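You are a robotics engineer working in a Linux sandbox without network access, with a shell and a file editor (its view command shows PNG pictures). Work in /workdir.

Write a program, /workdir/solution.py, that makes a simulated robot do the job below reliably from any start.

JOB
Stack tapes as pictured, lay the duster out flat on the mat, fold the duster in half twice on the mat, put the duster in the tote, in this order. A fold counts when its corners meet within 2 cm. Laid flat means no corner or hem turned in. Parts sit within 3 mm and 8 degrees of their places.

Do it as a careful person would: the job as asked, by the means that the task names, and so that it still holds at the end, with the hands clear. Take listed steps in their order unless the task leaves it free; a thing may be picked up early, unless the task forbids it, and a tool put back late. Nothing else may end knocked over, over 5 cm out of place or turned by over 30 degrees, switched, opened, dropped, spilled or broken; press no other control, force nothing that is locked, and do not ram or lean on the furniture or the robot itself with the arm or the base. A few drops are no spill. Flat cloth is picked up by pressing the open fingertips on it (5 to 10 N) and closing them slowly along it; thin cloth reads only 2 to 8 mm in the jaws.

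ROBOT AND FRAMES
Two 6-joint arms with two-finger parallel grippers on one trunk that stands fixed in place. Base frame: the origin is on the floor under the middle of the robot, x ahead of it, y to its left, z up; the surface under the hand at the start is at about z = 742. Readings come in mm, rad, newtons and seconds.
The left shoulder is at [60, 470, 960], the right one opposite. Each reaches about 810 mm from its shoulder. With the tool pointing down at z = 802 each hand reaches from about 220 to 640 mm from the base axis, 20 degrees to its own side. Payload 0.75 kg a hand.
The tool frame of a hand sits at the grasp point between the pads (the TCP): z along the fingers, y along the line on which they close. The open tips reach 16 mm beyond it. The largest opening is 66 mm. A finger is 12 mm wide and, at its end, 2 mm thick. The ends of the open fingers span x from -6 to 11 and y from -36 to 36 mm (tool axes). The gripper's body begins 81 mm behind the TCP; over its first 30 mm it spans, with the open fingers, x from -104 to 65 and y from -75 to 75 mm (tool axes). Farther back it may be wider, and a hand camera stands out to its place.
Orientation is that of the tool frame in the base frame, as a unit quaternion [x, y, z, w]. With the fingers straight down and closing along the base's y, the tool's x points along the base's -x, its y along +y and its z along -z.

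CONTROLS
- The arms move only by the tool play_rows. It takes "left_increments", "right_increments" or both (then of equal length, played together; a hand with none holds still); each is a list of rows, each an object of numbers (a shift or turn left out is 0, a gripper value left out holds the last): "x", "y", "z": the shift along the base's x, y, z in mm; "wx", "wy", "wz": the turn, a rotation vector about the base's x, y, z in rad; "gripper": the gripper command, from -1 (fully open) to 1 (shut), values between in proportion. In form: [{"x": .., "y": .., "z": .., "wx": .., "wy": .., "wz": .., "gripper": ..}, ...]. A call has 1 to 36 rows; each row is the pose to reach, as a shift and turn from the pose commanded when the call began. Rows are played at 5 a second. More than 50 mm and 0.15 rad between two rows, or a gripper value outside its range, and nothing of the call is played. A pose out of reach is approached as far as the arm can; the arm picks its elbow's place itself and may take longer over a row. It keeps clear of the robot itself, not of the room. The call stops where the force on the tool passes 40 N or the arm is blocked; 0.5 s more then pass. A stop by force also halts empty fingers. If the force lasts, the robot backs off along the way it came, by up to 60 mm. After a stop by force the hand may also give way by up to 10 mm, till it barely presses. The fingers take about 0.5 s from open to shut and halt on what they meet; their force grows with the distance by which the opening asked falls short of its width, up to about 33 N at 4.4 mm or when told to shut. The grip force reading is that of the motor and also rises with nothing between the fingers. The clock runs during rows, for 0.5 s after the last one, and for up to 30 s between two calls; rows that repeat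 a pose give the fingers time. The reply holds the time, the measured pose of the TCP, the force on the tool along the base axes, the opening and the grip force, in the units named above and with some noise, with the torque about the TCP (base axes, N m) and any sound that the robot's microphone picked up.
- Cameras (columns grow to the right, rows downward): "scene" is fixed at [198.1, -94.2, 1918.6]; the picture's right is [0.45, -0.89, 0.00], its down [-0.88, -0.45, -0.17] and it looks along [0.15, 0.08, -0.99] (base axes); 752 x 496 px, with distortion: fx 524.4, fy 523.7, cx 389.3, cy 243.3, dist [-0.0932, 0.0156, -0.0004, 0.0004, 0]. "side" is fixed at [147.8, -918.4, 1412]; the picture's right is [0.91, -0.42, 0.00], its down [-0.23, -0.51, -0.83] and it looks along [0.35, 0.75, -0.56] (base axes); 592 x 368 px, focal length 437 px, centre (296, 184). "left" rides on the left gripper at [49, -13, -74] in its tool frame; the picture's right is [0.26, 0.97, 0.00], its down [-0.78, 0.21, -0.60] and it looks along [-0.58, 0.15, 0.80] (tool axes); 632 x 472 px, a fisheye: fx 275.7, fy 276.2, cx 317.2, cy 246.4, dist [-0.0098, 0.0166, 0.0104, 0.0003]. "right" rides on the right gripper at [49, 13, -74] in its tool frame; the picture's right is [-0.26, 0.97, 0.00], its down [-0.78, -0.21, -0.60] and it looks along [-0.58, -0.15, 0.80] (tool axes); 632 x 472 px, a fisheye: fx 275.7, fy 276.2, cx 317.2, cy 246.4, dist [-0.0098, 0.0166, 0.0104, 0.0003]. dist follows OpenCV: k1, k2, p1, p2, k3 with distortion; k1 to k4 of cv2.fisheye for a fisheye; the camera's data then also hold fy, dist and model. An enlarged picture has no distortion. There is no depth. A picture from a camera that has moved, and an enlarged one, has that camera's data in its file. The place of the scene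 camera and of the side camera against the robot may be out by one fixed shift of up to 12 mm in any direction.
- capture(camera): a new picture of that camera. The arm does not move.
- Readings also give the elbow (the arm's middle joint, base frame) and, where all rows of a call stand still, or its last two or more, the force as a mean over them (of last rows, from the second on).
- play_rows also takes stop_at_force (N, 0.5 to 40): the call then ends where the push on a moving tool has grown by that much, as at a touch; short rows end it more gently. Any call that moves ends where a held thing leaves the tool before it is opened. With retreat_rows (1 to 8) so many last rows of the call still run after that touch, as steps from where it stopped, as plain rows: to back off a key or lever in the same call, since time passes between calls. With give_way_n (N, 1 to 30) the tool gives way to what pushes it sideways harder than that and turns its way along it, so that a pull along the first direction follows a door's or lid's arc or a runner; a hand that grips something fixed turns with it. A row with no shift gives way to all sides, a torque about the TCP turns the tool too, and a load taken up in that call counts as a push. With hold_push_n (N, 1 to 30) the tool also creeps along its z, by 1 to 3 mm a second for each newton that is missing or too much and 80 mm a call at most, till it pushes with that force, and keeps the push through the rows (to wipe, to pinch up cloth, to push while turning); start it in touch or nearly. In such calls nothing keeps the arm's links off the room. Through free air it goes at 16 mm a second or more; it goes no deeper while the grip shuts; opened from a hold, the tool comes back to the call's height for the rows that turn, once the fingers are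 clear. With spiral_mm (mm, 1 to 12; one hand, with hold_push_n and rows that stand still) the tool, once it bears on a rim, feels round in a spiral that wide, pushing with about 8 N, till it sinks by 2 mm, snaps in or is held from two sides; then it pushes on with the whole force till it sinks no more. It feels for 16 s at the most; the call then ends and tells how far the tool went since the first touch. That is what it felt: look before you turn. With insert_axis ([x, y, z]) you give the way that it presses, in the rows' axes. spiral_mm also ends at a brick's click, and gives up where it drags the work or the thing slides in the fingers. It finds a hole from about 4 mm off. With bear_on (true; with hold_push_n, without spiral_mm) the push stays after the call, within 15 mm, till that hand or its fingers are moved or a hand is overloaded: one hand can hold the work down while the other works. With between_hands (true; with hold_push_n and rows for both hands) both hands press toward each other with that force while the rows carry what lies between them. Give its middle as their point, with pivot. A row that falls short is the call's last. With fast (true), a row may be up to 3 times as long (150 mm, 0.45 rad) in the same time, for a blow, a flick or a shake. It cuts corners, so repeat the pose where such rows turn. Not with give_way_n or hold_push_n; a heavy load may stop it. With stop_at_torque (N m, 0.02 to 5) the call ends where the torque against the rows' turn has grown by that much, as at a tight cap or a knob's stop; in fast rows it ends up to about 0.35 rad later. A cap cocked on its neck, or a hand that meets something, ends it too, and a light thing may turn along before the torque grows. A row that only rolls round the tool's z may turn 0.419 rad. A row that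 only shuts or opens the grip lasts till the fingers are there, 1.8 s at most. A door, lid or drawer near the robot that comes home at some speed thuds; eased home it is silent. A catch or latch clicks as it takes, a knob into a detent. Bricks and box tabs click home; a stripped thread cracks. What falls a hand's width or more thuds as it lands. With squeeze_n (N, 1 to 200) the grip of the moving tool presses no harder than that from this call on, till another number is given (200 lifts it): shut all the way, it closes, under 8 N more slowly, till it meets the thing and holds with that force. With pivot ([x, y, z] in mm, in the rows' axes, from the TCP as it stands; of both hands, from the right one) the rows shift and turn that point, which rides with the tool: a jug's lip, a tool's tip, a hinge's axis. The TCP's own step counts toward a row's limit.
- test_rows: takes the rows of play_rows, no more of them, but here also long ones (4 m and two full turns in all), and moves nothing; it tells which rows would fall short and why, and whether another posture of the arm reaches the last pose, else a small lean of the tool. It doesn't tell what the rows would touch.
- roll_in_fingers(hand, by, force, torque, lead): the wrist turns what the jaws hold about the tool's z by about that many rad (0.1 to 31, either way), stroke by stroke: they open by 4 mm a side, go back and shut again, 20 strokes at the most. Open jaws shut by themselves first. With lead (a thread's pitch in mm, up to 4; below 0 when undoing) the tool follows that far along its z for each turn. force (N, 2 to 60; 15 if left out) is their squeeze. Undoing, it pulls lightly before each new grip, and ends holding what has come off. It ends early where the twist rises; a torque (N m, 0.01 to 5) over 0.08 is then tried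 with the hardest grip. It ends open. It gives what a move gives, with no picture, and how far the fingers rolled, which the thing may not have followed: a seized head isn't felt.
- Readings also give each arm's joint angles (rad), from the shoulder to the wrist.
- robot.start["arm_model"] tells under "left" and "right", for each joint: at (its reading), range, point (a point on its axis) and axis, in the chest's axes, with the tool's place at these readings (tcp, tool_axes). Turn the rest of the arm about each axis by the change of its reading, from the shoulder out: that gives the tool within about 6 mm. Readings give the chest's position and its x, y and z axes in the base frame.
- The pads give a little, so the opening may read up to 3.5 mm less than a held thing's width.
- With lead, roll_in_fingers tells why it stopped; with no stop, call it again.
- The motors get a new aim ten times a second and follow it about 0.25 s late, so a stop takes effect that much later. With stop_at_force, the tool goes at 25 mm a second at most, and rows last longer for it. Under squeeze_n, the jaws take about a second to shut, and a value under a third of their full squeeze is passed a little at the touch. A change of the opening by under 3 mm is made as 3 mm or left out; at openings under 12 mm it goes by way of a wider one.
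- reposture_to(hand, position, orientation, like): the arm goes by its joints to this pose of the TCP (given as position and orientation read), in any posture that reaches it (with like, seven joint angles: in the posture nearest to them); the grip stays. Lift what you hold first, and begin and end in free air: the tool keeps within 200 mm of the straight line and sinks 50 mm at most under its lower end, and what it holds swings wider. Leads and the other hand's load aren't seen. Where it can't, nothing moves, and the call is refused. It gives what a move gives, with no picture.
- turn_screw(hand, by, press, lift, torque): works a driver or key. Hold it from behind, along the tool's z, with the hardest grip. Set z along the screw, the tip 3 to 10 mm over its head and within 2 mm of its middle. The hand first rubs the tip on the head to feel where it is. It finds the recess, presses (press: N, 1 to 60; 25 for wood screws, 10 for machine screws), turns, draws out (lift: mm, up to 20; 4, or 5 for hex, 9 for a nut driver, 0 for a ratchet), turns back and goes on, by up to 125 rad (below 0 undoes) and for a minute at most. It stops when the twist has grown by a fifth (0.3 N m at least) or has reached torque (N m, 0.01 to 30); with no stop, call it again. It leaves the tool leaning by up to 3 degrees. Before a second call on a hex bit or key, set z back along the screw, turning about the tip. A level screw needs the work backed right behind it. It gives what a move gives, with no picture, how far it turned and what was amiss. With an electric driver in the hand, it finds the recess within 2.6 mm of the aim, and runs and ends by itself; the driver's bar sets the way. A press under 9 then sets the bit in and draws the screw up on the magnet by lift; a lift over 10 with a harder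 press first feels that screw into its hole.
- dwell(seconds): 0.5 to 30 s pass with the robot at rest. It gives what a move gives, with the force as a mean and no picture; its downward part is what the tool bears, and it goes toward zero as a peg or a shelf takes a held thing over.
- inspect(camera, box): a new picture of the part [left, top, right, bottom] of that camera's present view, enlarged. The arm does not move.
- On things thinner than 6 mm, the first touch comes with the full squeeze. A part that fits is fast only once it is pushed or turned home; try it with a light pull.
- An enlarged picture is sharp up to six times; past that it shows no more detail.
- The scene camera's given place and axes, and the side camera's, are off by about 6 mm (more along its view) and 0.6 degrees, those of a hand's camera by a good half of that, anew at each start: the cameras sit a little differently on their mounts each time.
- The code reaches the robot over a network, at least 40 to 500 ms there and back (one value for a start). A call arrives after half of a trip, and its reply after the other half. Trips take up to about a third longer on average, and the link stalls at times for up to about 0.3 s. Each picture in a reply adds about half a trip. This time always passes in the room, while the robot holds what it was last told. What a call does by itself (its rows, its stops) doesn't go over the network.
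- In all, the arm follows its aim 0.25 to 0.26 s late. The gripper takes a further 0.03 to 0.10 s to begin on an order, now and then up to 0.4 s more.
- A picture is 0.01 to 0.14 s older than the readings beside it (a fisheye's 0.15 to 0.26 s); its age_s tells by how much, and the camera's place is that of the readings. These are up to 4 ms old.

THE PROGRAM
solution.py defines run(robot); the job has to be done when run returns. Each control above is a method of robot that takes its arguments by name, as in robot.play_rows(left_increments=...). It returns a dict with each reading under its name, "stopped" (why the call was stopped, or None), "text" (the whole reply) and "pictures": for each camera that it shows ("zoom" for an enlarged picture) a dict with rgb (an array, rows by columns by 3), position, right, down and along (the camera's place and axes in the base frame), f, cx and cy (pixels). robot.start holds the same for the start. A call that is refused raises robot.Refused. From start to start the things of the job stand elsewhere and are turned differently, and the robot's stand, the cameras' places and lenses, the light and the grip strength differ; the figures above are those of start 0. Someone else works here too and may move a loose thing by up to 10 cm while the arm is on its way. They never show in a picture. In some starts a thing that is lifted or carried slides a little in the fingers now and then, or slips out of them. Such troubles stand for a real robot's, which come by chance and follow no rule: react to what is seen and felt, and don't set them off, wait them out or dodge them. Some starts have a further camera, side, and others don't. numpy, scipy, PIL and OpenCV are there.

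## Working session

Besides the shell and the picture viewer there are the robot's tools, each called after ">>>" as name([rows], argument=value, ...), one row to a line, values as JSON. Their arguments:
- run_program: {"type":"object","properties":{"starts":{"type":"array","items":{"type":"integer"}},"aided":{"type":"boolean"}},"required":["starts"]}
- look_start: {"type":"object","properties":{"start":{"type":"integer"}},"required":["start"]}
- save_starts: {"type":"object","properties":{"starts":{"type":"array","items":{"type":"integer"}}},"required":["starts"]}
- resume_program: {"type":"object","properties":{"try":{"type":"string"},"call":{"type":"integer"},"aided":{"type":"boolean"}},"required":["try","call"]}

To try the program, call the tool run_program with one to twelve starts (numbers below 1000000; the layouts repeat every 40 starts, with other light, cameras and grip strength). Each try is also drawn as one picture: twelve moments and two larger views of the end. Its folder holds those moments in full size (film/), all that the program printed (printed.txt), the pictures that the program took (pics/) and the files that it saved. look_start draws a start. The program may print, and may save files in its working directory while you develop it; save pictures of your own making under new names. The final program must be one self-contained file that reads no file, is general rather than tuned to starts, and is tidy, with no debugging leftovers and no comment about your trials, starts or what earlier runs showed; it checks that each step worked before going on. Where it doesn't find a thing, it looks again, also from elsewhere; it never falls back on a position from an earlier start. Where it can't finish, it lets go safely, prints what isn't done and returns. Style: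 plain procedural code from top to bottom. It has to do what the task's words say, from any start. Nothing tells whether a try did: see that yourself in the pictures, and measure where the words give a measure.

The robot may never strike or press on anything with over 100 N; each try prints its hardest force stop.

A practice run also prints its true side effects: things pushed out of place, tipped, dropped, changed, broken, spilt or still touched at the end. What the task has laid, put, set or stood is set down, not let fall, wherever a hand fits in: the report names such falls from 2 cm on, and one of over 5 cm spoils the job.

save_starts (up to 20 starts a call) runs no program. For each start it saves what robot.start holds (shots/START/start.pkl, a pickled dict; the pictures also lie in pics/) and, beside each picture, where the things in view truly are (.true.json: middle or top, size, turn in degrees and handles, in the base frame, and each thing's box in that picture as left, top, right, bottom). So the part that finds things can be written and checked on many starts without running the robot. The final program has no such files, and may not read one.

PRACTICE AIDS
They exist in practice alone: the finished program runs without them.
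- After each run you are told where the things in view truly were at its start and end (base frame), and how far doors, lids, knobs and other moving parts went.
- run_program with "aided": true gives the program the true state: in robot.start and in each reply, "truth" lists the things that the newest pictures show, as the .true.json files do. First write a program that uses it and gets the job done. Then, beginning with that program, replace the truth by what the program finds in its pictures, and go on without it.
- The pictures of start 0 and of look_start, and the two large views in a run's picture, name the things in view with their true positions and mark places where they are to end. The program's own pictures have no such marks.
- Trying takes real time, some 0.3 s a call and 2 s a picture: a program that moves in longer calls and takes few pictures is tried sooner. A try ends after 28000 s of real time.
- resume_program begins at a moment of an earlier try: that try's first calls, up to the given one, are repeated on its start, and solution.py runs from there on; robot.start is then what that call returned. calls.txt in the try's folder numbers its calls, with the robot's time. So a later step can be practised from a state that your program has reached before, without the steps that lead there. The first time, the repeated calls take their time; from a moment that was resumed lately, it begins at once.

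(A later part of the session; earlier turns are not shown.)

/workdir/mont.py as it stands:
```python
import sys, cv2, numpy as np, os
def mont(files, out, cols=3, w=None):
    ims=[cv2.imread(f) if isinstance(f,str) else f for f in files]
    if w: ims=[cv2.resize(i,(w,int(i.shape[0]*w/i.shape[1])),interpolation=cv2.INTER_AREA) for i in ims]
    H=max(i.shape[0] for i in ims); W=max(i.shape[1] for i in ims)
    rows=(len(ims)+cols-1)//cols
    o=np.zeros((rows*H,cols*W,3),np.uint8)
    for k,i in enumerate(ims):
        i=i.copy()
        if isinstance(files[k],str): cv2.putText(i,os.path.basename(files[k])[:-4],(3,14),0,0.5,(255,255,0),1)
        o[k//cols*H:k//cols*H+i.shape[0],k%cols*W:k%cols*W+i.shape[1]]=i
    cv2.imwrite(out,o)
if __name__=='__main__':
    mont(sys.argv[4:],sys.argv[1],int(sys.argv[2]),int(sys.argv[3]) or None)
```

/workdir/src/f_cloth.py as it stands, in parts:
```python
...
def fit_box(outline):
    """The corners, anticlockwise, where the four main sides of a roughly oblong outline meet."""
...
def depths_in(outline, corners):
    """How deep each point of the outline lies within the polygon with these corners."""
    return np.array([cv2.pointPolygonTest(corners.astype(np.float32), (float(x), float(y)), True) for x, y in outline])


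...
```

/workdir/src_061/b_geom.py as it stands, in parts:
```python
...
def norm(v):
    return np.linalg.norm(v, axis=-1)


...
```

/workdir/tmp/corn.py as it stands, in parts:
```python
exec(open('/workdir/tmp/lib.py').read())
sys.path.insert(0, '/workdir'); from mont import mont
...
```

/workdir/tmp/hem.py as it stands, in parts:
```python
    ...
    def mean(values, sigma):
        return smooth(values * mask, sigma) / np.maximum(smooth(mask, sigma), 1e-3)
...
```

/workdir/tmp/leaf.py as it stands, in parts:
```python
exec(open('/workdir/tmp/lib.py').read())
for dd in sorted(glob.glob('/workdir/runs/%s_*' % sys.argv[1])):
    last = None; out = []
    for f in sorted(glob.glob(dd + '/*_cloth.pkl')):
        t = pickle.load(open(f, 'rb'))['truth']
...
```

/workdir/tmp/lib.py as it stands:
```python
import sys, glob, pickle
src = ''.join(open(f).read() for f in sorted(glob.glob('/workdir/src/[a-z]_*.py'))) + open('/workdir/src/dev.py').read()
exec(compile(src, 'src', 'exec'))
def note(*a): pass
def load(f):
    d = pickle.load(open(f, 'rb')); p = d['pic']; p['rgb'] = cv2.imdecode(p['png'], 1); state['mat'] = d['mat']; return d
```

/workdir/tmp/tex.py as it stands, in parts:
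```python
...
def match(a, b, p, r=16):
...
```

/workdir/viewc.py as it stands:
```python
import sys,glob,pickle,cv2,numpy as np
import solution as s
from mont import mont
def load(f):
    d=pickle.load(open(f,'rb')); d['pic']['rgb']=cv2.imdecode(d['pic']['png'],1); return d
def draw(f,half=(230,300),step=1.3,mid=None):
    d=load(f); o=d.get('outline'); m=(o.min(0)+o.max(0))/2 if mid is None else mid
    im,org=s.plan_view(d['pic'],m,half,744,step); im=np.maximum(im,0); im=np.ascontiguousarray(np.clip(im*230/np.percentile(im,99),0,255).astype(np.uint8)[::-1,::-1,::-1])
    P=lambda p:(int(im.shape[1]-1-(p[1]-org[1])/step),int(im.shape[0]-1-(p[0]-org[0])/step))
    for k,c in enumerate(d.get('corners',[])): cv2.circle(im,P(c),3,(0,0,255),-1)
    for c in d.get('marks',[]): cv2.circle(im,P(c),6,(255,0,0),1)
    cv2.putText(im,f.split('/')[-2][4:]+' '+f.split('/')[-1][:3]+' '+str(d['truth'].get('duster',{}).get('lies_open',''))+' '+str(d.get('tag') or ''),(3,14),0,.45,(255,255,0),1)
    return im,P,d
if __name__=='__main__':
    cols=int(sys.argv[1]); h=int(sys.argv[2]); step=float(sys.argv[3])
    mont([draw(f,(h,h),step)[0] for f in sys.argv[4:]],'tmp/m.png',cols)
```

```bash
cd /workdir && cat seq.sh && ./seq.sh 067; cat s.sh r.sh v.py
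```

```text
#!/bin/bash
# seq.sh RUN : one line a start
for d in runs/$1_*; do echo -n "${d#runs/???_start}: "; grep -E "cloth open|ACTION|tail|taut|GIVE|stopped|FLAT|F1|F2|END|PAIRS" $d/notes.txt | sed -E -e 's/^\[([0-9]*)[^]]*\] /\1|/; s/([0-9]*)\|cloth open 0?([0-9.]*).*/\2@\1/; s/^[0-9]*\|//; s/ACTION //; s/taut ([0-9]*) away (.).*/S\1\2/; s/tail /t/; s/GIVE UP.*/GU/; s/stopped: stopped in row [0-9]* \((.)[a-z ]*\): (the held|.{12}).*/<\1 \2>/; s/PAIRS \[\(\[[^]]*\], ([0-9]*)\), \(\[[^]]*\], ([0-9]*).*/P\1,\2/; s/(FLAT|F1|F2|END) \[\[.*spread /\1:/; s/(F.) ok (.).*/\1\2/' | tr '\n' ' '; echo; done
0: .25@163 open .49@180 t370 S331T .50@210 hem <l the held> GU .50@228 hem <l the held> S226F .68@258 hem S240F .91@285 hem S253T .99@310 1.00@322 FLAT:448 .47@357 P4,10 .47@375 F1T F1:308 P10,17 <l the held> .26@433 .26@451 F2T F2:25 <r the held> .24@484 END:22 GU .18@505 open <l the held> .39@523 t298 S285T .45@550 open .29@567 t307 .38@572 t351 S302T .69@601 hem S191F .86@626 hem S184F .89@651 hem S177F .89@675 hem S215F .81@699 open .49@717 t400 S377T .57@745 hem S215F .88@771 hem S236T .94@794 hem <r the held> S220T .94@821 .92@838 open <l the held> <l the held> GU .92@855 open .40@871 t373 S371T .57@897 hem S237F .89@923 open .47@938 t389 S328T .53@964 open .39@982 t380 S338T .44@1010 hem <l the held> S200F .60@1037 open .27@1053 t361 S361T .40@1080 hem S211F .83@1107 hem S177F .86@1132 hem S226T .96@1160 .95@1172 hem <l the held> <r the held> S244T .96@1202 .97@1216 .97@1230     o = lay_flat(); note_weave(o); tc('FLAT') 
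1: .26@170 open .36@187 t377 .45@192 t386 S405T .52@221 hem <l the held> GU .51@245 hem S227F .66@273 open .28@288 t336 <r the held> S389T .49@325 hem S212F .94@352 .94@369 hem GU .91@377 hem <r the held> S248T .97@405 .99@418 FLAT:437 .49@454 F1T F1:305 P15,19 <l the held> .25@511 F2T F2:185 <r the held> .23@544 END:186 GU .15@565 open .37@582 t331 S318T .42@609 open .42@626 t366 S354T .60@654 hem <r the held> S252F .85@686 hem S180F .70@712 open .50@729 t414 S374T .64@758 hem S248F .97@784 .96@801 .97@818 .97@835 .96@852 FLAT:450 .48@888 P14,15 .48@908 P12,17 .48@928 P13,17 F1T F1:299 P13,17 .26@985 F2T F2:30 .23@1017 END:21 
10: <r the held> <r the held> .20@202 open GU .21@219 open .32@236 t281 .34@241 open <l the held> .54@259 t405 S375T .63@288 hem <r the held> S211F .97@317 .97@334 .97@351 .97@365 .97@379 .98@396 .99@410 FLAT:441 .49@447 P5,24 .49@467 P5,26 F1T F1:308 P5,26 .24@523 .25@541 F2T F2:22 <r the held> .24@573 END:26 GU .24@591 open <r the held> .24@611 open .26@629 t255 .27@634 open .42@652 t315 S315T .69@680 hem S253F .95@707 .95@724 .95@741 hem S251T .99@766 .98@783 .98@800 1.00@815 1.00@832 FLAT:442 .47@869 P8,15 .50@889 F1T F1:311 P3,18 .26@945 .25@963 F2T F2:12 <r the held> <r the held> .24@996 END:25 
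12: .27@176 open .52@191 t358 <r the held> S383T .57@222 hem <l the held> <l the held> GU .56@241 hem S207F .87@267 hem <r the held> <r the held> <r the held> GU .88@290 hem <r the held> GU .91@312 hem <r the held> S230F .97@339 .97@353 open .57@369 t384 S334T .77@396 hem <r the held> S244F .94@424 .94@441 hem <r the held> S224F <l the arm was > .63@468 hem GU .63@474 open GU .63@480 open GU .62@486 open GU .61@492 open GU .61@498 open GU .60@504 hem GU .60@510 open GU .61@516 open GU .61@522 open GU .60@528 open GU .60@534 open GU .60@540 open GU .59@546 open GU .59@552 open GU     o = lay_flat(); note_weave(o); tc('FLAT') 
17: .24@213 open .42@230 t360 .46@235 t346 S348T .36@263 open .41@279 t403 .41@284 t405 S348T .36@309 hem <l the held> S166F .58@337 hem S211F .57@365 hem S174F .68@392 open .34@408 t390 .49@413 t397 <r the held> GU .37@432 t382 .51@437 open .38@452 t364 .44@457 t386 S377T .43@483 open <l the held> .37@499 t389 .35@504 t407 S369T .55@529 hem S242F .62@557 open .48@572 t392 S368T .55@600 hem S181F .80@625 open .47@640 t348 S324T .75@665 hem S236F .87@690 hem S246F .89@717 hem S221F .87@744 open .39@760 t392 S354T .53@788 hem <r the held> S206F .91@814 hem <l the held> S256F .85@842 hem S246F .87@866 hem S252F .95@891 FLAT:439 .48@939 P34,27 .48@946 P34,27 .48@952 P34,27 F1T F1:299 P34,27 <r the held> .24@1009 F2F F2:73 
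2: .22@166 open <l the held> .57@182 t380 S352T .55@208 hem <r the held> S250F .98@237 .99@254 .99@268 FLAT:447 .48@304 F1T F1:310 P11,20 <r the held> <l the held> .24@360 F2F F2:55 .24@364 open .41@381 t340 <r the held> S289T .49@409 hem S232T .49@435 hem S230F .44@461 hem S185F .44@486 open .41@501 t402 <r the held> S318T .76@528 hem S200F .94@552 .94@569 .94@586 .95@603 .93@620 hem S214T .98@644 .98@661 .98@678 .98@690 .97@703 hem S179F .82@727 open .43@744 t409 S362T .57@771 hem S250F .95@796 hem S209F .94@822 hem S214F .87@850 open .38@866 t401 S321T .44@896 open .36@912 t409 S386T .44@940 hem S211F .88@967 hem <r the held> S209F .93@994 hem S233F .95@1023     o = lay_flat(); note_weave(o); tc('FLAT') 
3: .24@182 open .42@199 t357 S362T .59@226 hem <l the held> <l the held> S237F 1.01@254 1.01@271 FLAT:445 .50@307 P17,13 .50@327 P9,8 .50@347 P10,8 F1T F1:314 P10,8 <l the held> <l the held> .26@405 .26@422 .26@440 F2T F2:18 .24@472 END:18 GU .18@493 open .33@511 t293 .39@516 t403 <r the held> S395T .62@546 hem S171F .79@572 hem S196F .97@596 .99@613 .99@627 .99@641 .99@655 FLAT:439 .48@693 P17,15 .48@713 F1T F1:314 P18,15 .25@769 .26@785 F2T F2:23 <r the held> <r the held> .25@817 END:31 
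4: .26@164 open .32@179 t352 S289T .63@207 hem <l the held> GU .61@229 hem S238F .88@257 hem <r the held> GU .89@278 hem S171T .89@301 hem S178F .88@325 open .45@341 t368 <r the held> S395T GU .22@370 open <l the held> .32@388 t280 .33@393 open .37@408 t403 S392T .53@436 hem <l the held> S248F .82@467 hem S211T .96@493 .96@510 .98@526 .99@539 .98@553 .97@570 .95@585 .95@599 hem S210F .97@625 .96@642 hem S235F .86@667 hem S209T .95@690 .96@707 .96@724 .97@741     o = lay_flat(); note_weave(o); tc('FLAT') 
5: <l the held> .25@177 open <l the held> .43@195 t364 S315T .56@220 hem S247F .98@246 .99@263 hem S253F .97@289 .97@306 .95@323 .96@338 hem S245F .98@364 .99@381 .99@397 FLAT:443 .48@433 F1T F1:311 P9,6 .25@488 F2T F2:29 .22@520 END:31 <r the held> GU .20@542 open .41@560 t341 .40@565 t342 S282T .56@591 hem S251F .99@617 FLAT:447 .48@653 F1T F1:314 P8,18 <l the held> <l the held> .25@709 F2T F2:20 <r the held> <r the held> .23@742 END:36 GU .19@763 open .37@781 t243 .38@786 open .34@803 t284 .36@808 open <l the held> .46@826 t316 .44@831 t314 S275T .47@856 hem S231F .96@882 .97@899 .96@916 .96@933 .94@948 hem <r the held> GU .92@972 hem S232F .93@998 hem S247F .98@1023 .97@1040 hem S182F .71@1065 open GU .71@1083 hem <r the held> S244F .95@1108 .96@1123 .97@1140 .97@1157 .96@1169 .96@1186 .96@1203 .96@1216 hem S209F .82@1244 open .38@1262 t404 S332T .55@1289 hem <r the held> S243F .97@1317     o = lay_flat(); note_weave(o); tc('FLAT') 
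6: .26@205 open .41@222 t362 S344T .67@249 hem S251F .96@275 .96@287 .97@304 hem S256F .99@331 1.00@348 FLAT:446 .48@384 P15,18 .48@404 F1T F1:316 P13,16 <l the held> <r the force on> <r the force on> .26@462 .27@480 .27@498 F2F F2:30 .27@502 open <l the held> .33@521 t302 S268T .38@548 hem S214F .82@576 hem S214F .90@599 hem S198T .97@623 .99@640 .99@652 .99@669 .99@686 FLAT:436 .48@722 F1T F1:293 P13,7 .25@777 F2T F2:30 .24@809 END:46 GU .24@827 open <r the held> .34@847 open .37@864 t351 .34@869 t346 S350T .40@897 hem S226F .64@925 hem <l the held> S246F .94@950 .94@965 .94@980 .94@997 .94@1011 .91@1028 hem <r the held> S217F .90@1055 hem S244T .95@1081 .97@1097 .96@1114 .99@1131 1.00@1148 FLAT:440 .49@1183 P9,13 .48@1201 F1T F1:304 P12,17 <l the held> <l the held> .26@1257 .26@1275 .26@1293 F2T F2:29 <r the held> .24@1323 END:26 
7: .26@163 open .48@180 t361 S368T .58@209 hem <r the held> S212F .99@237 1.00@250 FLAT:448 .48@286 P20,16 .49@306 F1T F1:299 P11,13 <l the held> .25@362 .26@379 F2T F2:26 <r the held> <r the held> .26@411 END:26 GU .20@433 open .34@449 t334 S349T .55@480 hem <r the held> S246F .95@508 hem S252F .97@534 .97@551 .97@568 hem S253F .98@594 hem S263F .98@620 hem <r the held> S259F .97@646 .97@663 .97@677 .97@694 .98@709 FLAT:448 <l the held> .49@746 P16,6 .47@766 F1T F1:303 P11,10 <r the held> <l the held> .26@822 .25@840 F2T F2:20 <r the held> .25@871 END:28 
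9: .26@165 open .45@182 t375 S225T .46@209 hem S248T .48@236 hem <l the held> S229T .96@264 .97@281 .97@298 FLAT:435 <r the held> GU .95@329 hem S243F .97@354 .98@371 .97@385 hem S247T .99@409 FLAT:441 .48@444 F1T F1:313 P8,12 <r the held> .25@500 .25@518 F2T F2:30 .25@551 END:32 GU .19@572 open .16@589 t165 .22@594 open .36@609 t387 S354T .36@635 open .36@650 t406 .34@655 t399 S334T .43@683 hem S239F .95@710 .93@727 hem <r the held> S242T .97@754 .98@771 .98@788 .99@805 .95@822 hem <r the held> S249F .96@849 .97@866 .97@880 hem S235F .83@905 open .61@920 t379 S322T .73@949 hem S224F .92@974 hem S242T .95@999 .94@1016 .94@1028 .94@1042 hem <r the held> S247F .94@1069 .95@1086 .95@1103 .95@1117 .95@1131     o = lay_flat(); note_weave(o); tc('FLAT') 
#!/bin/bash
# s.sh N COLS SIZE PATTERN : notes and pictures of the newest N runs
cd /workdir; date; ds=$(ls -d runs/* | tail -n $1)
for d in $ds; do echo $d; grep -E "${G:-VARI|hold|lifted| low|spread|corner|GIVE|stopped|behind|said|swept|PAIRS|Error}" $d/notes.txt | sed -e 's/^\[\([0-9]*\)[^]]*\]/\1/; s/ lag.*F \[/ F [/' | cut -c1-${CUT:-170}; done
python3 v.py $2 $3 $(for d in $ds; do ls $d/*.pkl | grep -E "$4" | head -n $2; done)
#!/bin/bash
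# r.sh COLS SIZE [SKIP]: notes and pictures of the newest run
cd /workdir; d=$(ls -d runs/* | tail -n 1); echo $d
grep -v -e '  got' ${NOBED:+-e ' bed '} $d/notes.txt | cut -c1-${CUT:-190}; python3 v.py $1 $2 $(ls $d/*_{p_*,cloth}.pkl 2>/dev/null | sort | tail -n +${3:-1})
import sys,glob,cv2,numpy as np
from viewc import load,draw
from mont import mont
# v.py COLS SIZE files : cloth plan views and raw pictures in one montage
size=int(sys.argv[2]); ims=[]
for f in sys.argv[3:]:
    if f.endswith('_cloth.pkl'): im=draw(f,(215,215),430/size)[0]
    elif f.endswith('.png'): im=cv2.imread(f)
    else:
        d=load(f); im=d['pic']['rgb'][:,:,::-1].astype(np.float32); im=np.ascontiguousarray(np.clip(im*235/np.percentile(im,99.5),0,255).astype(np.uint8))
        cv2.putText(im,f.split('/')[-2][:3]+' '+f.split('/')[-1][:-4],(3,24),0,.8,(255,255,0),2)
    k=size/max(im.shape[:2]); ims.append(cv2.resize(im,None,fx=k,fy=k,interpolation=cv2.INTER_AREA))
mont(ims,'tmp/m.png',int(sys.argv[1]))
```

```bash
cd /workdir && for s in 1 3 6 7; do echo "=== $s"; grep -E "FLAT|RELAND|MISSES|PAIRS|top corner|F1|F2|SWEEP|behind|released|ironed|END|tote|rim|folded" runs/067_start$s/notes.txt | cut -c1-190; done
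```

```text
=== 1
[423 795s 979r] FLAT [[-166, 139, 743], [-156, -168, 749], [153, -160, 750], [147, 146, 743]] spread 437
[455 852s 1061r] top corner near score 0.23 fine 0.29 [154.9 166.6] box [153.4 171.8]
[456 852s 1061r] top corner near score 0.55 fine 0.72 [-161.3  179.9] box [-162.9  191. ]
[456 852s 1061r] folded? open 0.494 sides [313.  158.1 316.9 156.3] gaps [0.4 7.4 5.6 8.4] stray 7.0 at [[-165.0, 35.0], [147.0, 14.0], [153.0, 172.0], [-163.0, 191.0]]
[456 852s 1061r] F1 ok True
[457 852s 1062r] F1 [[129, 174, 755], [-162, 177, 753], [-155, 191, 743], [143, 169, 756]] spread 305
[457 852s 1062r] PAIRS [([-14.0, 5.0, -1.0], 15), ([-7.0, -14.0, 10.0], 19)] [755.0, 753.0, 743.0, 756.0]
[457 852s 1062r] SWEEP 44 0.15
[482 888s 1115r] behind 0.82
[494 904s 1145r] released [[3, 181, 749], [-12, 160, 783], [-135, 44, 755], [23, 173, 752]] spread 204
[504 917s 1178r] ironed [[9, 179, 747], [-3, 166, 773], [-108, 48, 753], [26, 175, 746]] spread 185
[512 932s 1187r] top corner far score 0.19 fine 0.14 [ 32.5 180.7] box [ 27.7 187.8]
[512 932s 1187r] folded? open 0.252 sides [161.6 156.3 163.4 160.6] gaps [13.2  3.6  1.6  9.4] stray 12.2 at [[-133.0, 184.0], [-126.0, 23.0], [30.0, 24.0], [28.0, 188.0]]
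[512 932s 1187r] F2 ok True
[513 932s 1188r] F2 [[9, 179, 747], [-3, 166, 773], [-108, 48, 753], [26, 175, 746]] spread 185
[537 965s 1250r] rim [[120, -209, 760], [114, -196, 784], [-6, -240, 882], [127, -212, 760]] spread 183
[541 974s 1265r] tote True
[544 976s 1268r] folded? open 0.231 sides [151.8 147.3 163.7 153.3] gaps [10.   2.8 11.4 13.1] stray 10.2 at [[-37.0, -402.0], [114.0, -414.0], [141.0, -269.0], [-22.0, -249.0]]
[545 976s 1269r] top corner far score 0.18 fine 0.24 [ 134.  -283.4] box [ 141.  -268.7]
[546 976s 1269r] END [[132, -273, 746], [111, -281, 773], [-6, -396, 770], [127, -269, 751]] spread 186
[857 1593s 2187r] FLAT [[-153, 165, 748], [151, 136, 743], [148, -169, 743], [-149, -133, 759]] spread 450
[889 1655s 2268r] top corner near score 0.49 fine 0.49 [142.5 181.9] box [144.8 176. ]
[890 1655s 2269r] top corner near score 0.63 fine 0.54 [-165.3  175.4] box [-165.1  179.4]
[890 1655s 2269r] MISSES {'left': array([ 3.2, 13.3]), 'right': array([ 1.3, -5.7])}
[890 1655s 2269r] PAIRS [([1.0, 14.0, 3.0], 14), ([14.0, -5.0, 4.0], 15)] [748.0, 745.0, 755.0, 759.0]
[909 1688s 2320r] top corner near score 0.37 fine 0.16 [145.6 177.8] box [146.6 175.8]
[910 1688s 2321r] top corner near score 0.57 fine 0.51 [-166.   172.7] box [-165.1  179.7]
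[910 1688s 2321r] MISSES {'left': array([6.3, 9.2]), 'right': array([ 0.7, -8.4])}
[910 1688s 2321r] PAIRS [([7.0, 10.0, 0.0], 12), ([14.0, -7.0, 6.0], 17)] [743.0, 743.0, 751.0, 757.0]
[929 1722s 2358r] top corner near score 0.36 fine 0.17 [142.7 180.3] box [143.  175.3]
[930 1722s 2359r] top corner near score 0.61 fine 0.57 [-165.4  175.1] box [-165.6  182.1]
[930 1722s 2359r] MISSES {'left': array([ 3.4, 11.6]), 'right': array([ 1.2, -6. ])}
[930 1722s 2359r] PAIRS [([8.0, 10.0, 0.0], 13), ([14.0, -4.0, 8.0], 17)] [743.0, 743.0, 749.0, 757.0]
[930 1722s 2359r] folded? open 0.477 sides [318.5 154.  308.6 153.5] gaps [ 4.5  4.  14.5  2.1] stray 10.6 at [[-172.0, 29.0], [147.0, 21.0], [143.0, 175.0], [-166.0, 182.0]]
[930 1722s 2359r] F1 ok True
[931 1722s 2360r] F1 [[132, 167, 743], [124, 157, 743], [-167, 179, 749], [-153, 175, 757]] spread 299
[931 1722s 2360r] PAIRS [([8.0, 10.0, 0.0], 13), ([14.0, -4.0, 8.0], 17)] [743.0, 743.0, 749.0, 757.0]
[931 1722s 2360r] SWEEP 44 0.15
[956 1753s 2409r] behind 0.00
[968 1774s 2448r] released [[7, 188, 754], [7, 175, 748], [-24, 169, 759], [-4, 175, 761]] spread 37
[978 1788s 2475r] ironed [[17, 184, 744], [9, 175, 743], [-11, 176, 751], [7, 181, 746]] spread 30
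[986 1802s 2484r] top corner far score 0.23 fine 0.23 [  7.3 182.2] box [ 17.1 187.6]
[986 1802s 2484r] folded? open 0.256 sides [161.2 161.1 159.  160.2] gaps [4.  3.6 5.  4.2] stray 3.8 at [[-143.0, 181.0], [-136.0, 20.0], [24.0, 29.0], [17.0, 188.0]]
[986 1802s 2484r] F2 ok True
[987 1802s 2484r] F2 [[17, 184, 744], [9, 175, 743], [-11, 176, 751], [7, 181, 746]] spread 30
[1010 1840s 2554r] rim [[134, -214, 762], [123, -215, 762], [113, -210, 766], [126, -215, 765]] spread 22
[1014 1849s 2569r] tote True
[1017 1851s 2572r] folded? open 0.234 sides [155.1 147.1 164.1 148.5] gaps [8.  6.4 2.9 3.5] stray 14.5 at [[-37.0, -413.0], [118.0, -423.0], [135.0, -277.0], [-29.0, -265.0]]
[1018 1851s 2572r] top corner far score 0.53 fine 0.16 [ 122.9 -275.2] box [ 134.7 -277.3]
[1019 1851s 2573r] END [[131, -277, 754], [120, -274, 751], [110, -275, 756], [122, -278, 754]] spread 21
=== 3
[276 465s 468r] FLAT [[-151, 154, 745], [-149, -162, 743], [165, -160, 743], [166, 147, 745]] spread 445
[308 537s 570r] top corner near score 0.57 fine 0.64 [148.2 100.3] box [155.2 101. ]
[309 537s 571r] top corner near score 0.64 fine 0.70 [-162.9  117.7] box [-160.6  131.5]
[309 537s 571r] MISSES {'left': array([-5.4,  0.8]), 'right': array([ -1.3, -10.8])}
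[309 537s 571r] PAIRS [([-3.0, -3.0, 16.0], 17), ([-5.0, -12.0, 0.0], 13)] [761.0, 750.0, 750.0, 745.0]
[328 572s 608r] top corner near score 0.48 fine 0.62 [146.8 101. ] box [154.8 101.1]
[329 572s 609r] top corner near score 0.61 fine 0.75 [-159.6  122.2] box [-159.3  131.2]
[329 572s 609r] MISSES {'left': array([-6.8,  1.6]), 'right': array([ 2. , -6.3])}
[329 572s 609r] PAIRS [([-5.0, -1.0, 8.0], 9), ([-3.0, -7.0, 0.0], 8)] [751.0, 750.0, 750.0, 743.0]
[348 608s 646r] top corner near score 0.55 fine 0.62 [148.8  98.5] box [155.  101.3]
[349 608s 647r] top corner near score 0.57 fine 0.73 [-159.2  122.9] box [-159.   130.9]
[349 608s 647r] MISSES {'left': array([-4.8, -0.9]), 'right': array([ 2.5, -5.6])}
[349 608s 647r] PAIRS [([-2.0, -6.0, 8.0], 10), ([-3.0, -7.0, -1.0], 8)] [751.0, 749.0, 750.0, 743.0]
[349 608s 647r] folded? open 0.502 sides [316.5 158.4 315.3 159.3] gaps [1.7 0.8 4.8 3.2] stray 3.3 at [[-174.0, -28.0], [141.0, -56.0], [155.0, 101.0], [-159.0, 131.0]]
[349 608s 647r] F1 ok True
[350 608s 648r] F1 [[149, 94, 751], [-162, 120, 749], [-159, 127, 750], [151, 100, 743]] spread 314
[350 608s 648r] PAIRS [([-2.0, -6.0, 8.0], 10), ([-3.0, -7.0, -1.0], 8)] [751.0, 749.0, 750.0, 743.0]
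[350 608s 648r] SWEEP 52 0.08
[376 645s 716r] behind 0.00
[388 669s 763r] released [[-3, 118, 753], [-15, 110, 751], [-36, 117, 751], [-2, 123, 743]] spread 35
[398 682s 791r] ironed [[-2, 121, 752], [-11, 114, 750], [-26, 117, 750], [-1, 124, 743]] spread 27
[406 696s 800r] top corner far score 0.42 fine 0.20 [-10.9 117.6] box [  2.8 123.2]
[406 696s 800r] MISSES {'left': array([-18.8,  -4.2])}
[423 720s 833r] top corner far score 0.61 fine 0.37 [ -0.7 125. ] box [ 19.3 123.8]
[423 720s 833r] MISSES {'left': array([-8.6,  3.2])}
[441 745s 866r] top corner far score 0.69 fine 0.55 [  4.1 129.5] box [ 20.2 128.6]
[441 745s 866r] MISSES {'left': array([-3.8,  7.7])}
[441 745s 866r] folded? open 0.257 sides [150.4 163.  172.3 157.7] gaps [5.2 2.2 5.6 5.6] stray 4.0 at [[-152.0, -20.0], [-2.0, -33.0], [20.0, 129.0], [-152.0, 138.0]]
[441 745s 866r] F2 ok True
[442 745s 867r] F2 [[17, 124, 744], [13, 126, 750], [0, 126, 749], [0, 124, 743]] spread 18
[465 786s 937r] rim [[109, -195, 741], [105, -192, 743], [104, -194, 749], [90, -197, 741]] spread 19
[469 795s 954r] tote True
[472 797s 957r] folded? open 0.238 sides [158.4 156.  148.1 160.9] gaps [ 3.1 10.8  5.4  4.4] stray 8.2 at [[-45.0, -271.0], [-24.0, -428.0], [129.0, -397.0], [114.0, -250.0]]
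[473 797s 958r] top corner far score 0.62 fine 0.40 [ 113.2 -251.7] box [ 114.  -249.6]
[474 797s 959r] END [[112, -252, 745], [108, -250, 750], [105, -254, 752], [94, -251, 745]] spread 18
[660 1166s 1478r] FLAT [[131, -186, 747], [152, 129, 753], [-157, 145, 743], [-179, -156, 747]] spread 439
[694 1244s 1584r] top corner near score 0.43 fine 0.37 [153.2 114.8] box [147.9 113.5]
[695 1244s 1585r] top corner near score 0.33 fine 0.15 [-156.2  134.2] box [-161.5  131.7]
[695 1244s 1585r] MISSES {'left': array([3.8, 3.3]), 'right': array([ 8.1, 14.6])}
[695 1244s 1585r] PAIRS [([-16.0, -6.0, -2.0], 17), ([7.0, -10.0, -9.0], 15)] [749.0, 743.0, 752.0, 751.0]
[714 1278s 1620r] top corner near score 0.24 fine 0.36 [138.2 114.7] box [143.7 120.2]
[715 1278s 1621r] top corner near score 0.21 fine 0.18 [-139.9   76.5] box [-164.2  113. ]
[715 1278s 1621r] folded? open 0.482 sides [149.4 320.7 162.8 308. ] gaps [ 5.8  3.3  7.9 10.8] stray 9.3 at [[-164.0, 113.0], [-170.0, -36.0], [150.0, -43.0], [144.0, 120.0]]
[715 1278s 1621r] F1 ok True
[716 1278s 1621r] F1 [[-170, 107, 748], [144, 109, 743], [130, 114, 743], [-162, 91, 746]] spread 314
[716 1278s 1621r] PAIRS [([-8.0, 16.0, 2.0], 18), ([14.0, -5.0, 0.0], 15)] [748.0, 743.0, 743.0, 746.0]
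[716 1278s 1621r] SWEEP 52 0.15
[740 1313s 1678r] behind 0.00
[752 1338s 1752r] released [[-61, 111, 771], [-8, 118, 743], [-25, 125, 743], [-38, 97, 771]] spread 60
[762 1352s 1788r] ironed [[-16, 121, 757], [-8, 119, 743], [-20, 128, 743], [-4, 113, 754]] spread 25
[770 1366s 1799r] top corner far score 0.64 fine 0.60 [-18.1 123.6] box [ -2.1 130.7]
[770 1366s 1799r] MISSES {'left': array([-13.2,   0.3])}
[786 1389s 1835r] top corner far score 0.70 fine 0.63 [ -7.4 123.8] box [  9.6 124.1]
[786 1389s 1835r] MISSES {'left': array([-2.5,  0.5])}
[786 1389s 1835r] folded? open 0.259 sides [160.2 155.  159.  170.5] gaps [2.2 2.  2.7 9.9] stray 8.8 at [[-161.0, 126.0], [-155.0, -34.0], [-0.0, -35.0], [10.0, 124.0]]
[786 1389s 1835r] F2 ok True
[787 1389s 1836r] F2 [[-6, 122, 757], [-8, 119, 743], [-9, 124, 743], [7, 112, 754]] spread 23
[810 1423s 1895r] rim [[111, -191, 759], [94, -190, 743], [99, -196, 750], [116, -201, 755]] spread 27
[814 1432s 1910r] tote True
[817 1434s 1913r] folded? open 0.251 sides [154.2 148.8 166.6 168.1] gaps [ 2.8  2.7  3.1 23.5] stray 18.0 at [[-44.0, -258.0], [-32.0, -412.0], [117.0, -407.0], [123.0, -240.0]]
[818 1434s 1914r] top corner far score 0.61 fine 0.47 [ 113.  -259.1] box [ 123.4 -240.4]
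[819 1434s 1915r] END [[114, -260, 759], [97, -243, 745], [103, -258, 746], [119, -264, 749]] spread 31
=== 6
[353 613s 634r] FLAT [[-158, 140, 748], [154, 137, 744], [146, -179, 743], [-168, -171, 743]] spread 446
[385 674s 723r] top corner near score 0.68 fine 0.56 [137.9 113.5] box [142.9 113.4]
[386 674s 724r] top corner near score 0.42 fine 0.29 [-170.2  122.4] box [-170.2  121.4]
[386 674s 724r] MISSES {'left': array([-7.5,  4.4]), 'right': array([2.2, 9.4])}
[386 674s 724r] PAIRS [([-8.0, 11.0, 6.0], 15), ([17.0, 6.0, 0.0], 18)] [751.0, 745.0, 743.0, 743.0]
[405 709s 762r] top corner near score 0.74 fine 0.72 [137.1 108.7] box [143.1 113.7]
[406 709s 762r] top corner near score 0.24 fine 0.15 [-169.7  111.7] box [-169.9  107.7]
[406 709s 762r] folded? open 0.479 sides [150.7 314.3 156.1 313.1] gaps [10.   2.5  1.2  5.9] stray 8.4 at [[-170.0, 108.0], [-176.0, -43.0], [138.0, -42.0], [143.0, 114.0]]
[406 709s 762r] F1 ok True
[407 709s 763r] F1 [[134, 109, 756], [142, 107, 746], [-174, 97, 743], [-168, 82, 746]] spread 316
[407 709s 763r] PAIRS [([-8.0, 2.0, 10.0], 13), ([6.0, -15.0, 3.0], 16)] [756.0, 746.0, 743.0, 746.0]
[407 709s 763r] SWEEP 44 0.15
[433 749s 833r] behind 0.00
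[445 765s 870r] released [[27, 86, 756], [40, 83, 751], [2, 78, 760], [7, 66, 762]] spread 39
[455 779s 901r] ironed [[29, 88, 753], [41, 83, 746], [10, 90, 754], [20, 70, 757]] spread 33
[463 793s 910r] top corner far score 0.46 fine 0.79 [10.1 92.4] box [43.7 86.9]
[463 793s 910r] MISSES {'left': array([-39.7,  12.5])}
[481 821s 950r] top corner far score 0.64 fine 0.79 [52.5 88.4] box [81.5 79.7]
[481 821s 950r] MISSES {'left': array([2.8, 9.1])}
[499 846s 988r] top corner far score 0.54 fine 0.19 [50.8 80.7] box [77.1 74.9]
[499 846s 988r] MISSES {'left': array([1.2, 1.4])}
[499 846s 988r] folded? open 0.266 sides [165.1 156.1 183.9 157.6] gaps [ 8.3  7.  17.1  8.1] stray 15.0 at [[-127.0, -35.0], [33.0, -75.0], [77.0, 75.0], [-101.0, 121.0]]
[499 846s 988r] F2 ok False
[500 846s 989r] F2 [[60, 80, 747], [42, 84, 743], [45, 78, 750], [61, 63, 752]] spread 30
[691 1224s 1495r] FLAT [[-153, -164, 746], [-156, 140, 743], [152, 147, 743], [158, -161, 749]] spread 436
[723 1285s 1584r] top corner near score 0.51 fine 0.64 [156.3 102.5] box [149.3 100.5]
[724 1285s 1585r] top corner near score 0.32 fine 0.29 [-155.9  111.1] box [-155.  108.]
[724 1285s 1585r] folded? open 0.481 sides [157.  314.3 156.5 304.4] gaps [8.4 4.1 2.7 7.4] stray 8.6 at [[-155.0, 108.0], [-162.0, -49.0], [152.0, -56.0], [149.0, 101.0]]
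[724 1285s 1585r] F1 ok True
[725 1285s 1586r] F1 [[-147, 104, 755], [143, 82, 753], [145, 76, 756], [-144, 102, 743]] spread 293
[725 1285s 1586r] PAIRS [([-3.0, 2.0, 12.0], 13), ([-2.0, 6.0, -3.0], 7)] [755.0, 753.0, 756.0, 743.0]
[725 1285s 1586r] SWEEP 52 0.08
[748 1317s 1661r] behind 0.00
[760 1334s 1720r] released [[-36, 95, 765], [-17, 111, 743], [2, 103, 751], [-56, 94, 770]] spread 62
[770 1350s 1753r] ironed [[0, 96, 746], [-17, 111, 743], [3, 104, 750], [-21, 107, 764]] spread 30
[778 1364s 1762r] top corner far score 0.28 fine 0.18 [-19.5 118.4] box [ 15.6 117.6]
[778 1364s 1762r] folded? open 0.247 sides [156.5 154.3 172.  155.9] gaps [ 6.7  5.6 17.9  9.2] stray 12.9 at [[-158.0, -26.0], [-2.0, -36.0], [16.0, 118.0], [-156.0, 130.0]]
[778 1364s 1762r] F2 ok True
[779 1364s 1763r] F2 [[0, 96, 746], [-17, 111, 743], [3, 104, 750], [-21, 107, 764]] spread 30
[802 1404s 1840r] rim [[111, -205, 755], [72, -198, 741], [95, -201, 752], [75, -187, 765]] spread 42
[806 1414s 1860r] tote True
[809 1416s 1863r] folded? open 0.242 sides [152.6 147.4 161.  179.6] gaps [ 7.5 13.2  2.2 31.1] stray 19.3 at [[-56.0, -285.0], [-23.0, -434.0], [121.0, -400.0], [118.0, -239.0]]
[810 1416s 1864r] top corner far score 0.25 fine 0.25 [  84.4 -260. ] box [ 117.8 -239.2]
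[811 1416s 1865r] END [[113, -267, 751], [72, -248, 745], [97, -261, 752], [77, -263, 771]] spread 46
[1153 2090s 2705r] FLAT [[-175, -135, 745], [-144, 174, 743], [166, 143, 743], [136, -164, 749]] spread 440
[1184 2158s 2805r] top corner near score 0.42 fine 0.28 [157.4 100.5] box [162.3  95.4]
[1185 2158s 2806r] top corner near score 0.36 fine 0.33 [-155.   115.2] box [-154.   115.1]
[1185 2158s 2806r] MISSES {'left': array([-4.6,  9.6]), 'right': array([-1.9, -0.6])}
[1185 2158s 2806r] PAIRS [([-3.0, 0.0, 9.0], 9), ([-8.0, -6.0, -8.0], 13)] [752.0, 747.0, 755.0, 743.0]
[1202 2192s 2851r] top corner near score 0.22 fine 0.13 [148.7  99.2] box [162.1  90.8]
[1203 2192s 2852r] top corner near score 0.29 fine 0.37 [-156.3  106.9] box [-150.   116.4]
[1203 2192s 2852r] folded? open 0.485 sides [313.9 154.9 313.1 159.3] gaps [ 6.1  6.  10.   5.3] stray 10.2 at [[-164.0, -42.0], [150.0, -64.0], [162.0, 91.0], [-150.0, 116.0]]
[1203 2192s 2852r] F1 ok True
[1204 2192s 2853r] F1 [[-151, 105, 752], [141, 70, 756], [152, 83, 754], [-147, 113, 744]] spread 304
[1204 2192s 2853r] PAIRS [([-4.0, -8.0, 8.0], 12), ([-11.0, -13.0, 2.0], 17)] [752.0, 756.0, 754.0, 744.0]
[1204 2192s 2853r] SWEEP 52 0.08
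[1228 2230s 2910r] behind 0.00
[1240 2246s 2948r] released [[-12, 89, 761], [-14, 89, 746], [-2, 97, 756], [-51, 95, 768]] spread 50
[1250 2262s 2979r] ironed [[-3, 87, 756], [-16, 85, 746], [3, 99, 750], [-21, 95, 767]] spread 30
[1258 2276s 2988r] top corner far score 0.65 fine 0.56 [-16.4  97.3] box [  8.3 105.4]
[1258 2276s 2988r] MISSES {'left': array([-29.1,   1.3])}
[1276 2303s 3026r] top corner far score 0.72 fine 0.56 [ 10.1 103.4] box [28.8 99.4]
[1276 2303s 3026r] MISSES {'left': array([-2.7,  7.7])}
[1294 2329s 3060r] top corner far score 0.57 fine 0.67 [10.2 97.2] box [27.9 93.9]
[1294 2329s 3060r] MISSES {'left': array([-2.5,  1.5])}
[1294 2329s 3060r] folded? open 0.257 sides [153.3 161.7 168.8 161.8] gaps [ 3.   4.6 14.5  8.2] stray 10.6 at [[-163.0, -30.0], [-13.0, -63.0], [28.0, 94.0], [-137.0, 130.0]]
[1294 2329s 3060r] F2 ok True
[1295 2329s 3061r] F2 [[23, 78, 752], [10, 80, 743], [4, 99, 746], [7, 93, 761]] spread 29
[1316 2362s 3118r] rim [[114, -203, 755], [98, -213, 749], [90, -204, 745], [93, -189, 759]] spread 26
[1320 2372s 3136r] tote True
[1323 2375s 3138r] folded? open 0.241 sides [155.9 148.5 150.1 170.8] gaps [12.7  5.4  3.7 11.9] stray 11.4 at [[-49.0, -265.0], [-32.0, -420.0], [115.0, -406.0], [121.0, -256.0]]
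[1324 2375s 3139r] top corner far score 0.65 fine 0.46 [  99.5 -258.8] box [ 121.3 -256.1]
[1325 2375s 3140r] END [[119, -271, 754], [109, -259, 745], [97, -265, 751], [98, -263, 767]] spread 26
=== 7
[255 408s 411r] FLAT [[-146, -152, 754], [167, -141, 743], [150, 169, 743], [-167, 158, 743]] spread 448
[287 468s 500r] top corner near score 0.41 fine 0.20 [144.9 162.1] box [151.  157.3]
[288 468s 501r] top corner near score 0.45 fine 0.14 [-159.   174.3] box [-160.5  169.5]
[288 468s 501r] MISSES {'left': array([-7.6, 12.1]), 'right': array([3.5, 7.4])}
[288 468s 501r] PAIRS [([19.0, 4.0, 5.0], 20), ([-16.0, 4.0, 0.0], 16)] [763.0, 758.0, 743.0, 743.0]
[307 502s 542r] top corner near score 0.32 fine 0.20 [148.6 154.3] box [150.5 152.2]
[308 502s 543r] top corner near score 0.22 fine 0.13 [-168.5  153.9] box [-161.5  163.7]
[308 502s 543r] folded? open 0.491 sides [317.4 155.3 312.2 159.4] gaps [ 4.2  4.1  3.3 13.8] stray 9.9 at [[-171.0, 5.0], [146.0, -3.0], [150.0, 152.0], [-161.0, 164.0]]
[308 502s 543r] F1 ok True
[309 502s 544r] F1 [[-139, 145, 757], [-148, 145, 751], [151, 149, 743], [138, 150, 745]] spread 299
[309 502s 544r] PAIRS [([9.0, 0.0, 6.0], 11), ([-13.0, 1.0, 2.0], 13)] [757.0, 751.0, 743.0, 745.0]
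[309 502s 544r] SWEEP 52 0.15
[333 532s 591r] behind 0.00
[345 546s 624r] released [[-13, 156, 751], [-37, 148, 754], [0, 176, 743], [-24, 182, 744]] spread 48
[355 561s 656r] ironed [[-1, 162, 745], [-32, 163, 749], [0, 176, 743], [-20, 184, 743]] spread 35
[363 575s 666r] top corner far score 0.56 fine 0.33 [-21.1 175.7] box [ -2.2 183. ]
[363 575s 666r] MISSES {'left': array([-20.5,  -1.4])}
[380 599s 699r] top corner far score 0.76 fine 0.46 [  1.7 180. ] box [ 21.7 180.6]
[380 599s 699r] MISSES {'left': array([2.2, 2.9])}
[380 599s 699r] folded? open 0.256 sides [155.9 159.6 168.  162.5] gaps [ 5.7  1.6 17.5  1.8] stray 13.1 at [[-154.0, 21.0], [2.0, 22.0], [22.0, 181.0], [-146.0, 183.0]]
[380 599s 699r] F2 ok True
[381 599s 700r] F2 [[16, 164, 743], [-8, 170, 747], [0, 176, 743], [-5, 179, 744]] spread 26
[404 632s 763r] rim [[119, -210, 756], [100, -208, 762], [101, -202, 741], [96, -202, 743]] spread 28
[408 641s 780r] tote True
[411 644s 783r] folded? open 0.258 sides [161.2 155.3 171.8 159. ] gaps [ 3.   5.1  0.9 18.2] stray 16.6 at [[-34.0, -264.0], [-34.0, -425.0], [121.0, -426.0], [125.0, -255.0]]
[412 644s 784r] top corner far score 0.61 fine 0.32 [ 114.  -265.8] box [ 124.7 -254.6]
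[413 644s 785r] END [[122, -273, 746], [106, -276, 753], [107, -255, 745], [102, -256, 747]] spread 26
[714 1218s 1630r] FLAT [[-160, 180, 748], [-170, -133, 745], [138, -155, 744], [145, 147, 743]] spread 448
[747 1279s 1710r] top corner near score 0.61 fine 0.79 [136.2 168.8] box [132.2 166.7]
[748 1279s 1711r] top corner near score 0.50 fine 0.58 [-186.7  149.5] box [-186.5  156.6]
[748 1279s 1711r] MISSES {'left': array([ 6.2, 11.1]), 'right': array([-9.7, -4.4])}
[748 1279s 1711r] PAIRS [([-3.0, 15.0, 5.0], 16), ([-5.0, 1.0, 3.0], 6)] [758.0, 746.0, 743.0, 753.0]
[767 1314s 1743r] top corner near score 0.19 fine 0.21 [145.5 133. ] box [125.8 165.8]
[768 1314s 1744r] top corner near score 0.24 fine 0.38 [-171.8  149.9] box [-177.1  158.2]
[768 1314s 1744r] folded? open 0.471 sides [152.8 307.8 160.3 303. ] gaps [ 7.4  0.4  7.1 11.2] stray 10.7 at [[-177.0, 158.0], [-168.0, 6.0], [140.0, 6.0], [126.0, 166.0]]
[768 1314s 1744r] F1 ok True
[769 1314s 1745r] F1 [[118, 148, 747], [-167, 151, 745], [-177, 151, 743], [126, 151, 754]] spread 303
[769 1314s 1745r] PAIRS [([-8.0, -3.0, -7.0], 11), ([10.0, -0.0, 2.0], 10)] [747.0, 745.0, 743.0, 754.0]
[769 1314s 1745r] SWEEP 44 0.08
[793 1348s 1803r] behind 0.00
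[805 1363s 1838r] released [[-4, 159, 748], [-26, 144, 773], [-36, 150, 773], [4, 162, 754]] spread 46
[815 1377s 1871r] ironed [[-1, 167, 751], [2, 152, 762], [-4, 159, 756], [6, 164, 750]] spread 19
[823 1390s 1881r] top corner far score 0.68 fine 0.55 [ -3.7 160.9] box [  7.3 171.9]
[823 1390s 1881r] MISSES {'left': array([-17.1,  -4.1])}
[841 1415s 1920r] top corner far score 0.60 fine 0.58 [  9.4 164.2] box [ 13.4 168.3]
[841 1415s 1920r] MISSES {'left': array([-4. , -0.7])}
[841 1415s 1920r] folded? open 0.253 sides [157.8 159.  162.6 158.7] gaps [2.5 3.7 4.2 4.3] stray 3.0 at [[-145.0, 164.0], [-146.0, 6.0], [13.0, 6.0], [13.0, 168.0]]
[841 1415s 1920r] F2 ok True
[842 1415s 1921r] F2 [[5, 166, 750], [11, 150, 759], [9, 163, 755], [7, 164, 746]] spread 20
[864 1448s 1988r] rim [[108, -200, 751], [117, -204, 766], [115, -202, 759], [106, -205, 744]] spread 25
[868 1457s 2011r] tote True
[871 1459s 2014r] folded? open 0.255 sides [162.4 151.4 170.1 160.5] gaps [ 2.6  9.   1.3 17.8] stray 11.5 at [[-34.0, -267.0], [-34.0, -430.0], [117.0, -422.0], [126.0, -252.0]]
[872 1459s 2015r] top corner far score 0.62 fine 0.58 [ 119.8 -266.5] box [ 125.5 -252.4]
[873 1459s 2016r] END [[111, -262, 753], [120, -277, 760], [119, -268, 758], [106, -255, 751]] spread 28
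```

```bash
cd /workdir && cat > tmp/pat.py <<'E'
import sys,glob,re,pickle
exec(open('tmp/lib.py').read())
rows=[]
for d in sorted(glob.glob('runs/%s_*'%sys.argv[1])):
    fs=sorted(glob.glob(d+'/*_cloth.pkl'),key=lambda f:int(f.split('/')[-1].split('_')[0])); ns=[int(f.split('/')[-1].split('_')[0]) for f in fs]
    for l in open(d+'/notes.txt'):
        m=re.match(r'\[(\d+) .*PAT (\w+) \[(.*), (.*)\] depth (\S+) inside (\d+) draw (\d+) push (\d+) lean (\S+)',l)
        if not m: continue
        n=int(m[1]); p=np.array([float(m[3]),float(m[4])]); k=ns.index(n)
        if k+1>=len(fs): continue
        out=[]
        for f in fs[k:k+2]:
            D=pickle.load(open(f,'rb')); o=D['outline']; c=fit_box(o); dp=depths_in(o,c); near=norm(o-p)<35
            j=norm(D['corners'][:,:2]-p).argmin()
            out.append((dp[near].max() if near.any() else 99, norm(c-D['corners'][j,:2]).min(), D['corners'][j,2]-743, norm(c-p).min()))
        rows.append((int(m[6]),int(m[7]),int(m[8]),float(m[9]),*out[0],*out[1][:3],fs[k],fs[k+1]))
R=np.array([r[:11] for r in rows]); pickle.dump(rows,open('tmp/pats.pkl','wb'))
print(len(R))
for name,col in (('inside',0),('draw',1),('push',2)):
    for v in np.unique(R[:,col]):
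        s=R[R[:,col]==v]; print(name,v,len(s),'depth',s[:,4].mean().round(1),s[:,8].mean().round(1),'cornerdist',s[:,5].mean().round(1),s[:,9].mean().round(1),'z',s[:,6].mean().round(1),s[:,10].mean().round(1),'better',(s[:,8]<s[:,4]-3).mean().round(2),'worse',(s[:,8]>s[:,4]+3).mean().round(2))
for lab,s in (('up',R[R[:,6]>5]),('down',R[R[:,6]<=5]),('corner',R[R[:,7]<25]),('side',R[R[:,7]>=25]),('lean',R[R[:,3]>0.3]),('upright',R[R[:,3]<=0.3])):
    print(lab,len(s),'depth',s[:,4].mean().round(1),s[:,8].mean().round(1),'cornerdist',s[:,5].mean().round(1),s[:,9].mean().round(1),'z',s[:,6].mean().round(1),s[:,10].mean().round(1),'better',(s[:,8]<s[:,4]-3).mean().round(2),'worse',(s[:,8]>s[:,4]+3).mean().round(2))
E
python3 tmp/pat.py 067; grep -h patted runs/067_start{4,9}/notes.txt | cut -c1-130 | head -20; cat tmp/corn.py
```

```text
110
inside 10.0 59 depth 11.8 10.9 cornerdist 18.9 19.7 z 5.6 4.3 better 0.39 worse 0.19
inside 17.0 51 depth 11.7 8.5 cornerdist 18.0 16.3 z 3.1 3.0 better 0.47 worse 0.08
draw 3.0 36 depth 12.1 10.5 cornerdist 20.1 18.4 z 3.9 3.7 better 0.25 worse 0.08
draw 12.0 30 depth 12.8 10.1 cornerdist 19.6 18.3 z 5.6 5.2 better 0.47 worse 0.17
draw 24.0 44 depth 10.8 8.9 cornerdist 16.5 17.8 z 4.1 2.8 better 0.55 worse 0.16
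push 3.0 56 depth 11.6 8.9 cornerdist 18.1 17.5 z 3.6 3.0 better 0.45 worse 0.09
push 6.0 54 depth 11.9 10.7 cornerdist 19.0 18.8 z 5.4 4.5 better 0.41 worse 0.19
up 40 depth 12.9 13.2 cornerdist 21.4 22.8 z 11.3 8.6 better 0.3 worse 0.25
down 70 depth 11.1 7.8 cornerdist 16.8 15.5 z 0.5 0.9 better 0.5 worse 0.07
corner 61 depth 10.2 10.2 cornerdist 17.7 18.2 z 4.7 3.3 better 0.34 worse 0.21
side 49 depth 13.7 9.2 cornerdist 19.5 18.0 z 4.2 4.3 better 0.53 worse 0.04
lean 34 depth 10.7 10.0 cornerdist 16.8 16.5 z 3.3 2.7 better 0.26 worse 0.12
upright 76 depth 12.2 9.6 cornerdist 19.3 18.9 z 5.0 4.2 better 0.5 worse 0.14
[506 1148s 1410r] patted left landed [3.4 2.6] miss [-2.8 -3.9] z 5.7 5.7 5.8
[522 1178s 1439r] patted left landed [ 5.3 -2.9] miss [1.5 0.6] z 5.7 5.3 5.2
[535 1202s 1461r] patted right landed [-2.  -4.8] miss [-0.4  0.4] z 2.9 2.8 2.8
[549 1227s 1482r] patted right landed [-4.5 -4.3] miss [1.6 0.9] z 2.9 3.1 1.0
[566 1260s 1514r] patted right landed [-2.  -6.4] miss [-4.3  0.2] z 2.8 2.7 2.6
[581 1287s 1537r] patted right landed [-1.6 -1.8] miss [-1.8  1.7] z 3.6 3.6 1.0
[595 1312s 1569r] patted right landed [-3.7  0.1] miss [-1.1  1. ] z 3.3 3.4 3.1
[638 1413s 1695r] patted left landed [-5.5  4.4] miss [5.3 4.9] z 4.5 3.8 2.7
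[703 1578s 1873r] patted left landed [ 1.3 -0.4] miss [-1.7 -9.1] z 5.1 4.8 4.8
[720 1607s 1897r] patted left landed [ 3.4 -2.2] miss [-2.6 -3.9] z 5.7 5.7 5.7
[737 1638s 1932r] patted right landed [-1.9 -6.2] miss [-5.7  4.9] z 2.6 2.7 2.3
[749 1660s 1951r] patted right landed [-3.2 -3.8] miss [0.5 1.4] z 2.9 2.6 1.1
[277 501s 579r] patted left landed [4.3 2.6] miss [-2.5 -5.1] z 5.3 4.8 4.8
[294 524s 601r] patted left landed [ 5.3 -1.2] miss [-3.5 -3. ] z 5.4 5.5 5.4
[367 652s 758r] patted left landed [-3.2 -0.6] miss [4.6 4.3] z 3.9 3.1 3.2
[381 673s 781r] patted right landed [-5.8 -3.3] miss [-0.1 -1. ] z 3.6 3.4 3.2
[514 881s 1131r] patted left landed [3.3 3.2] miss [-1.3 -2.1] z 5.8 5.6 5.2
[723 1303s 1807r] patted left landed [ 1.5 -4.4] miss [-3.4 -4.6] z 4.9 5.0 5.1
[767 1390s 1908r] patted left landed [5.3 1. ] miss [-12.1 -16.3] z 5.1 5.2 4.9
[784 1414s 1930r] patted left landed [ 2.8 -3.7] miss [-3.2 -3.2] z 5.4 5.4 5.6
exec(open('/workdir/tmp/lib.py').read())
sys.path.insert(0, '/workdir'); from mont import mont
ims = []; lo = float(sys.argv[1])
for f in sys.argv[2:]:
    d = load(f); o = d['outline']
    if openness(o) < 0.92: continue
    c = fit_box(o); gaps, stray = box_misfit(o, c)
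    for k in range(4):
        t = d['corners'][norm(d['corners'][:, :2] - c[k]).argmin()]
        err = norm(t[:2] - c[k])
        if max(err, gaps[k]) > lo and err < 60:
            mid = c[k] + 35 * unit(c.mean(0) - c[k])
            im, org = plan_view(d['pic'], mid, 45, MAT_Z + 2, 0.5)
            im = np.ascontiguousarray(np.clip(im[..., ::-1] * 240 / np.percentile(im, 99.5), 0, 255).astype(np.uint8))
            for p, col in ((t[:2], (0, 0, 255)), (c[k], (255, 255, 0))):
                cv2.circle(im, tuple(int(v) for v in ((p - org) / 0.5)[::-1]), 3, col, -1)
            im = np.ascontiguousarray(im[::-1, ::-1])
            cv2.putText(im, '%s %s g%.0f z%.0f' % (f.split('/')[-2][9:], f.split('/')[-1][:3], gaps[k], t[2] - 743), (2, 14), 0, .45, (255, 255, 255), 1)
            ims.append(im)
print(len(ims)); mont(ims[:60], '/workdir/tmp/m.png', 10)
```

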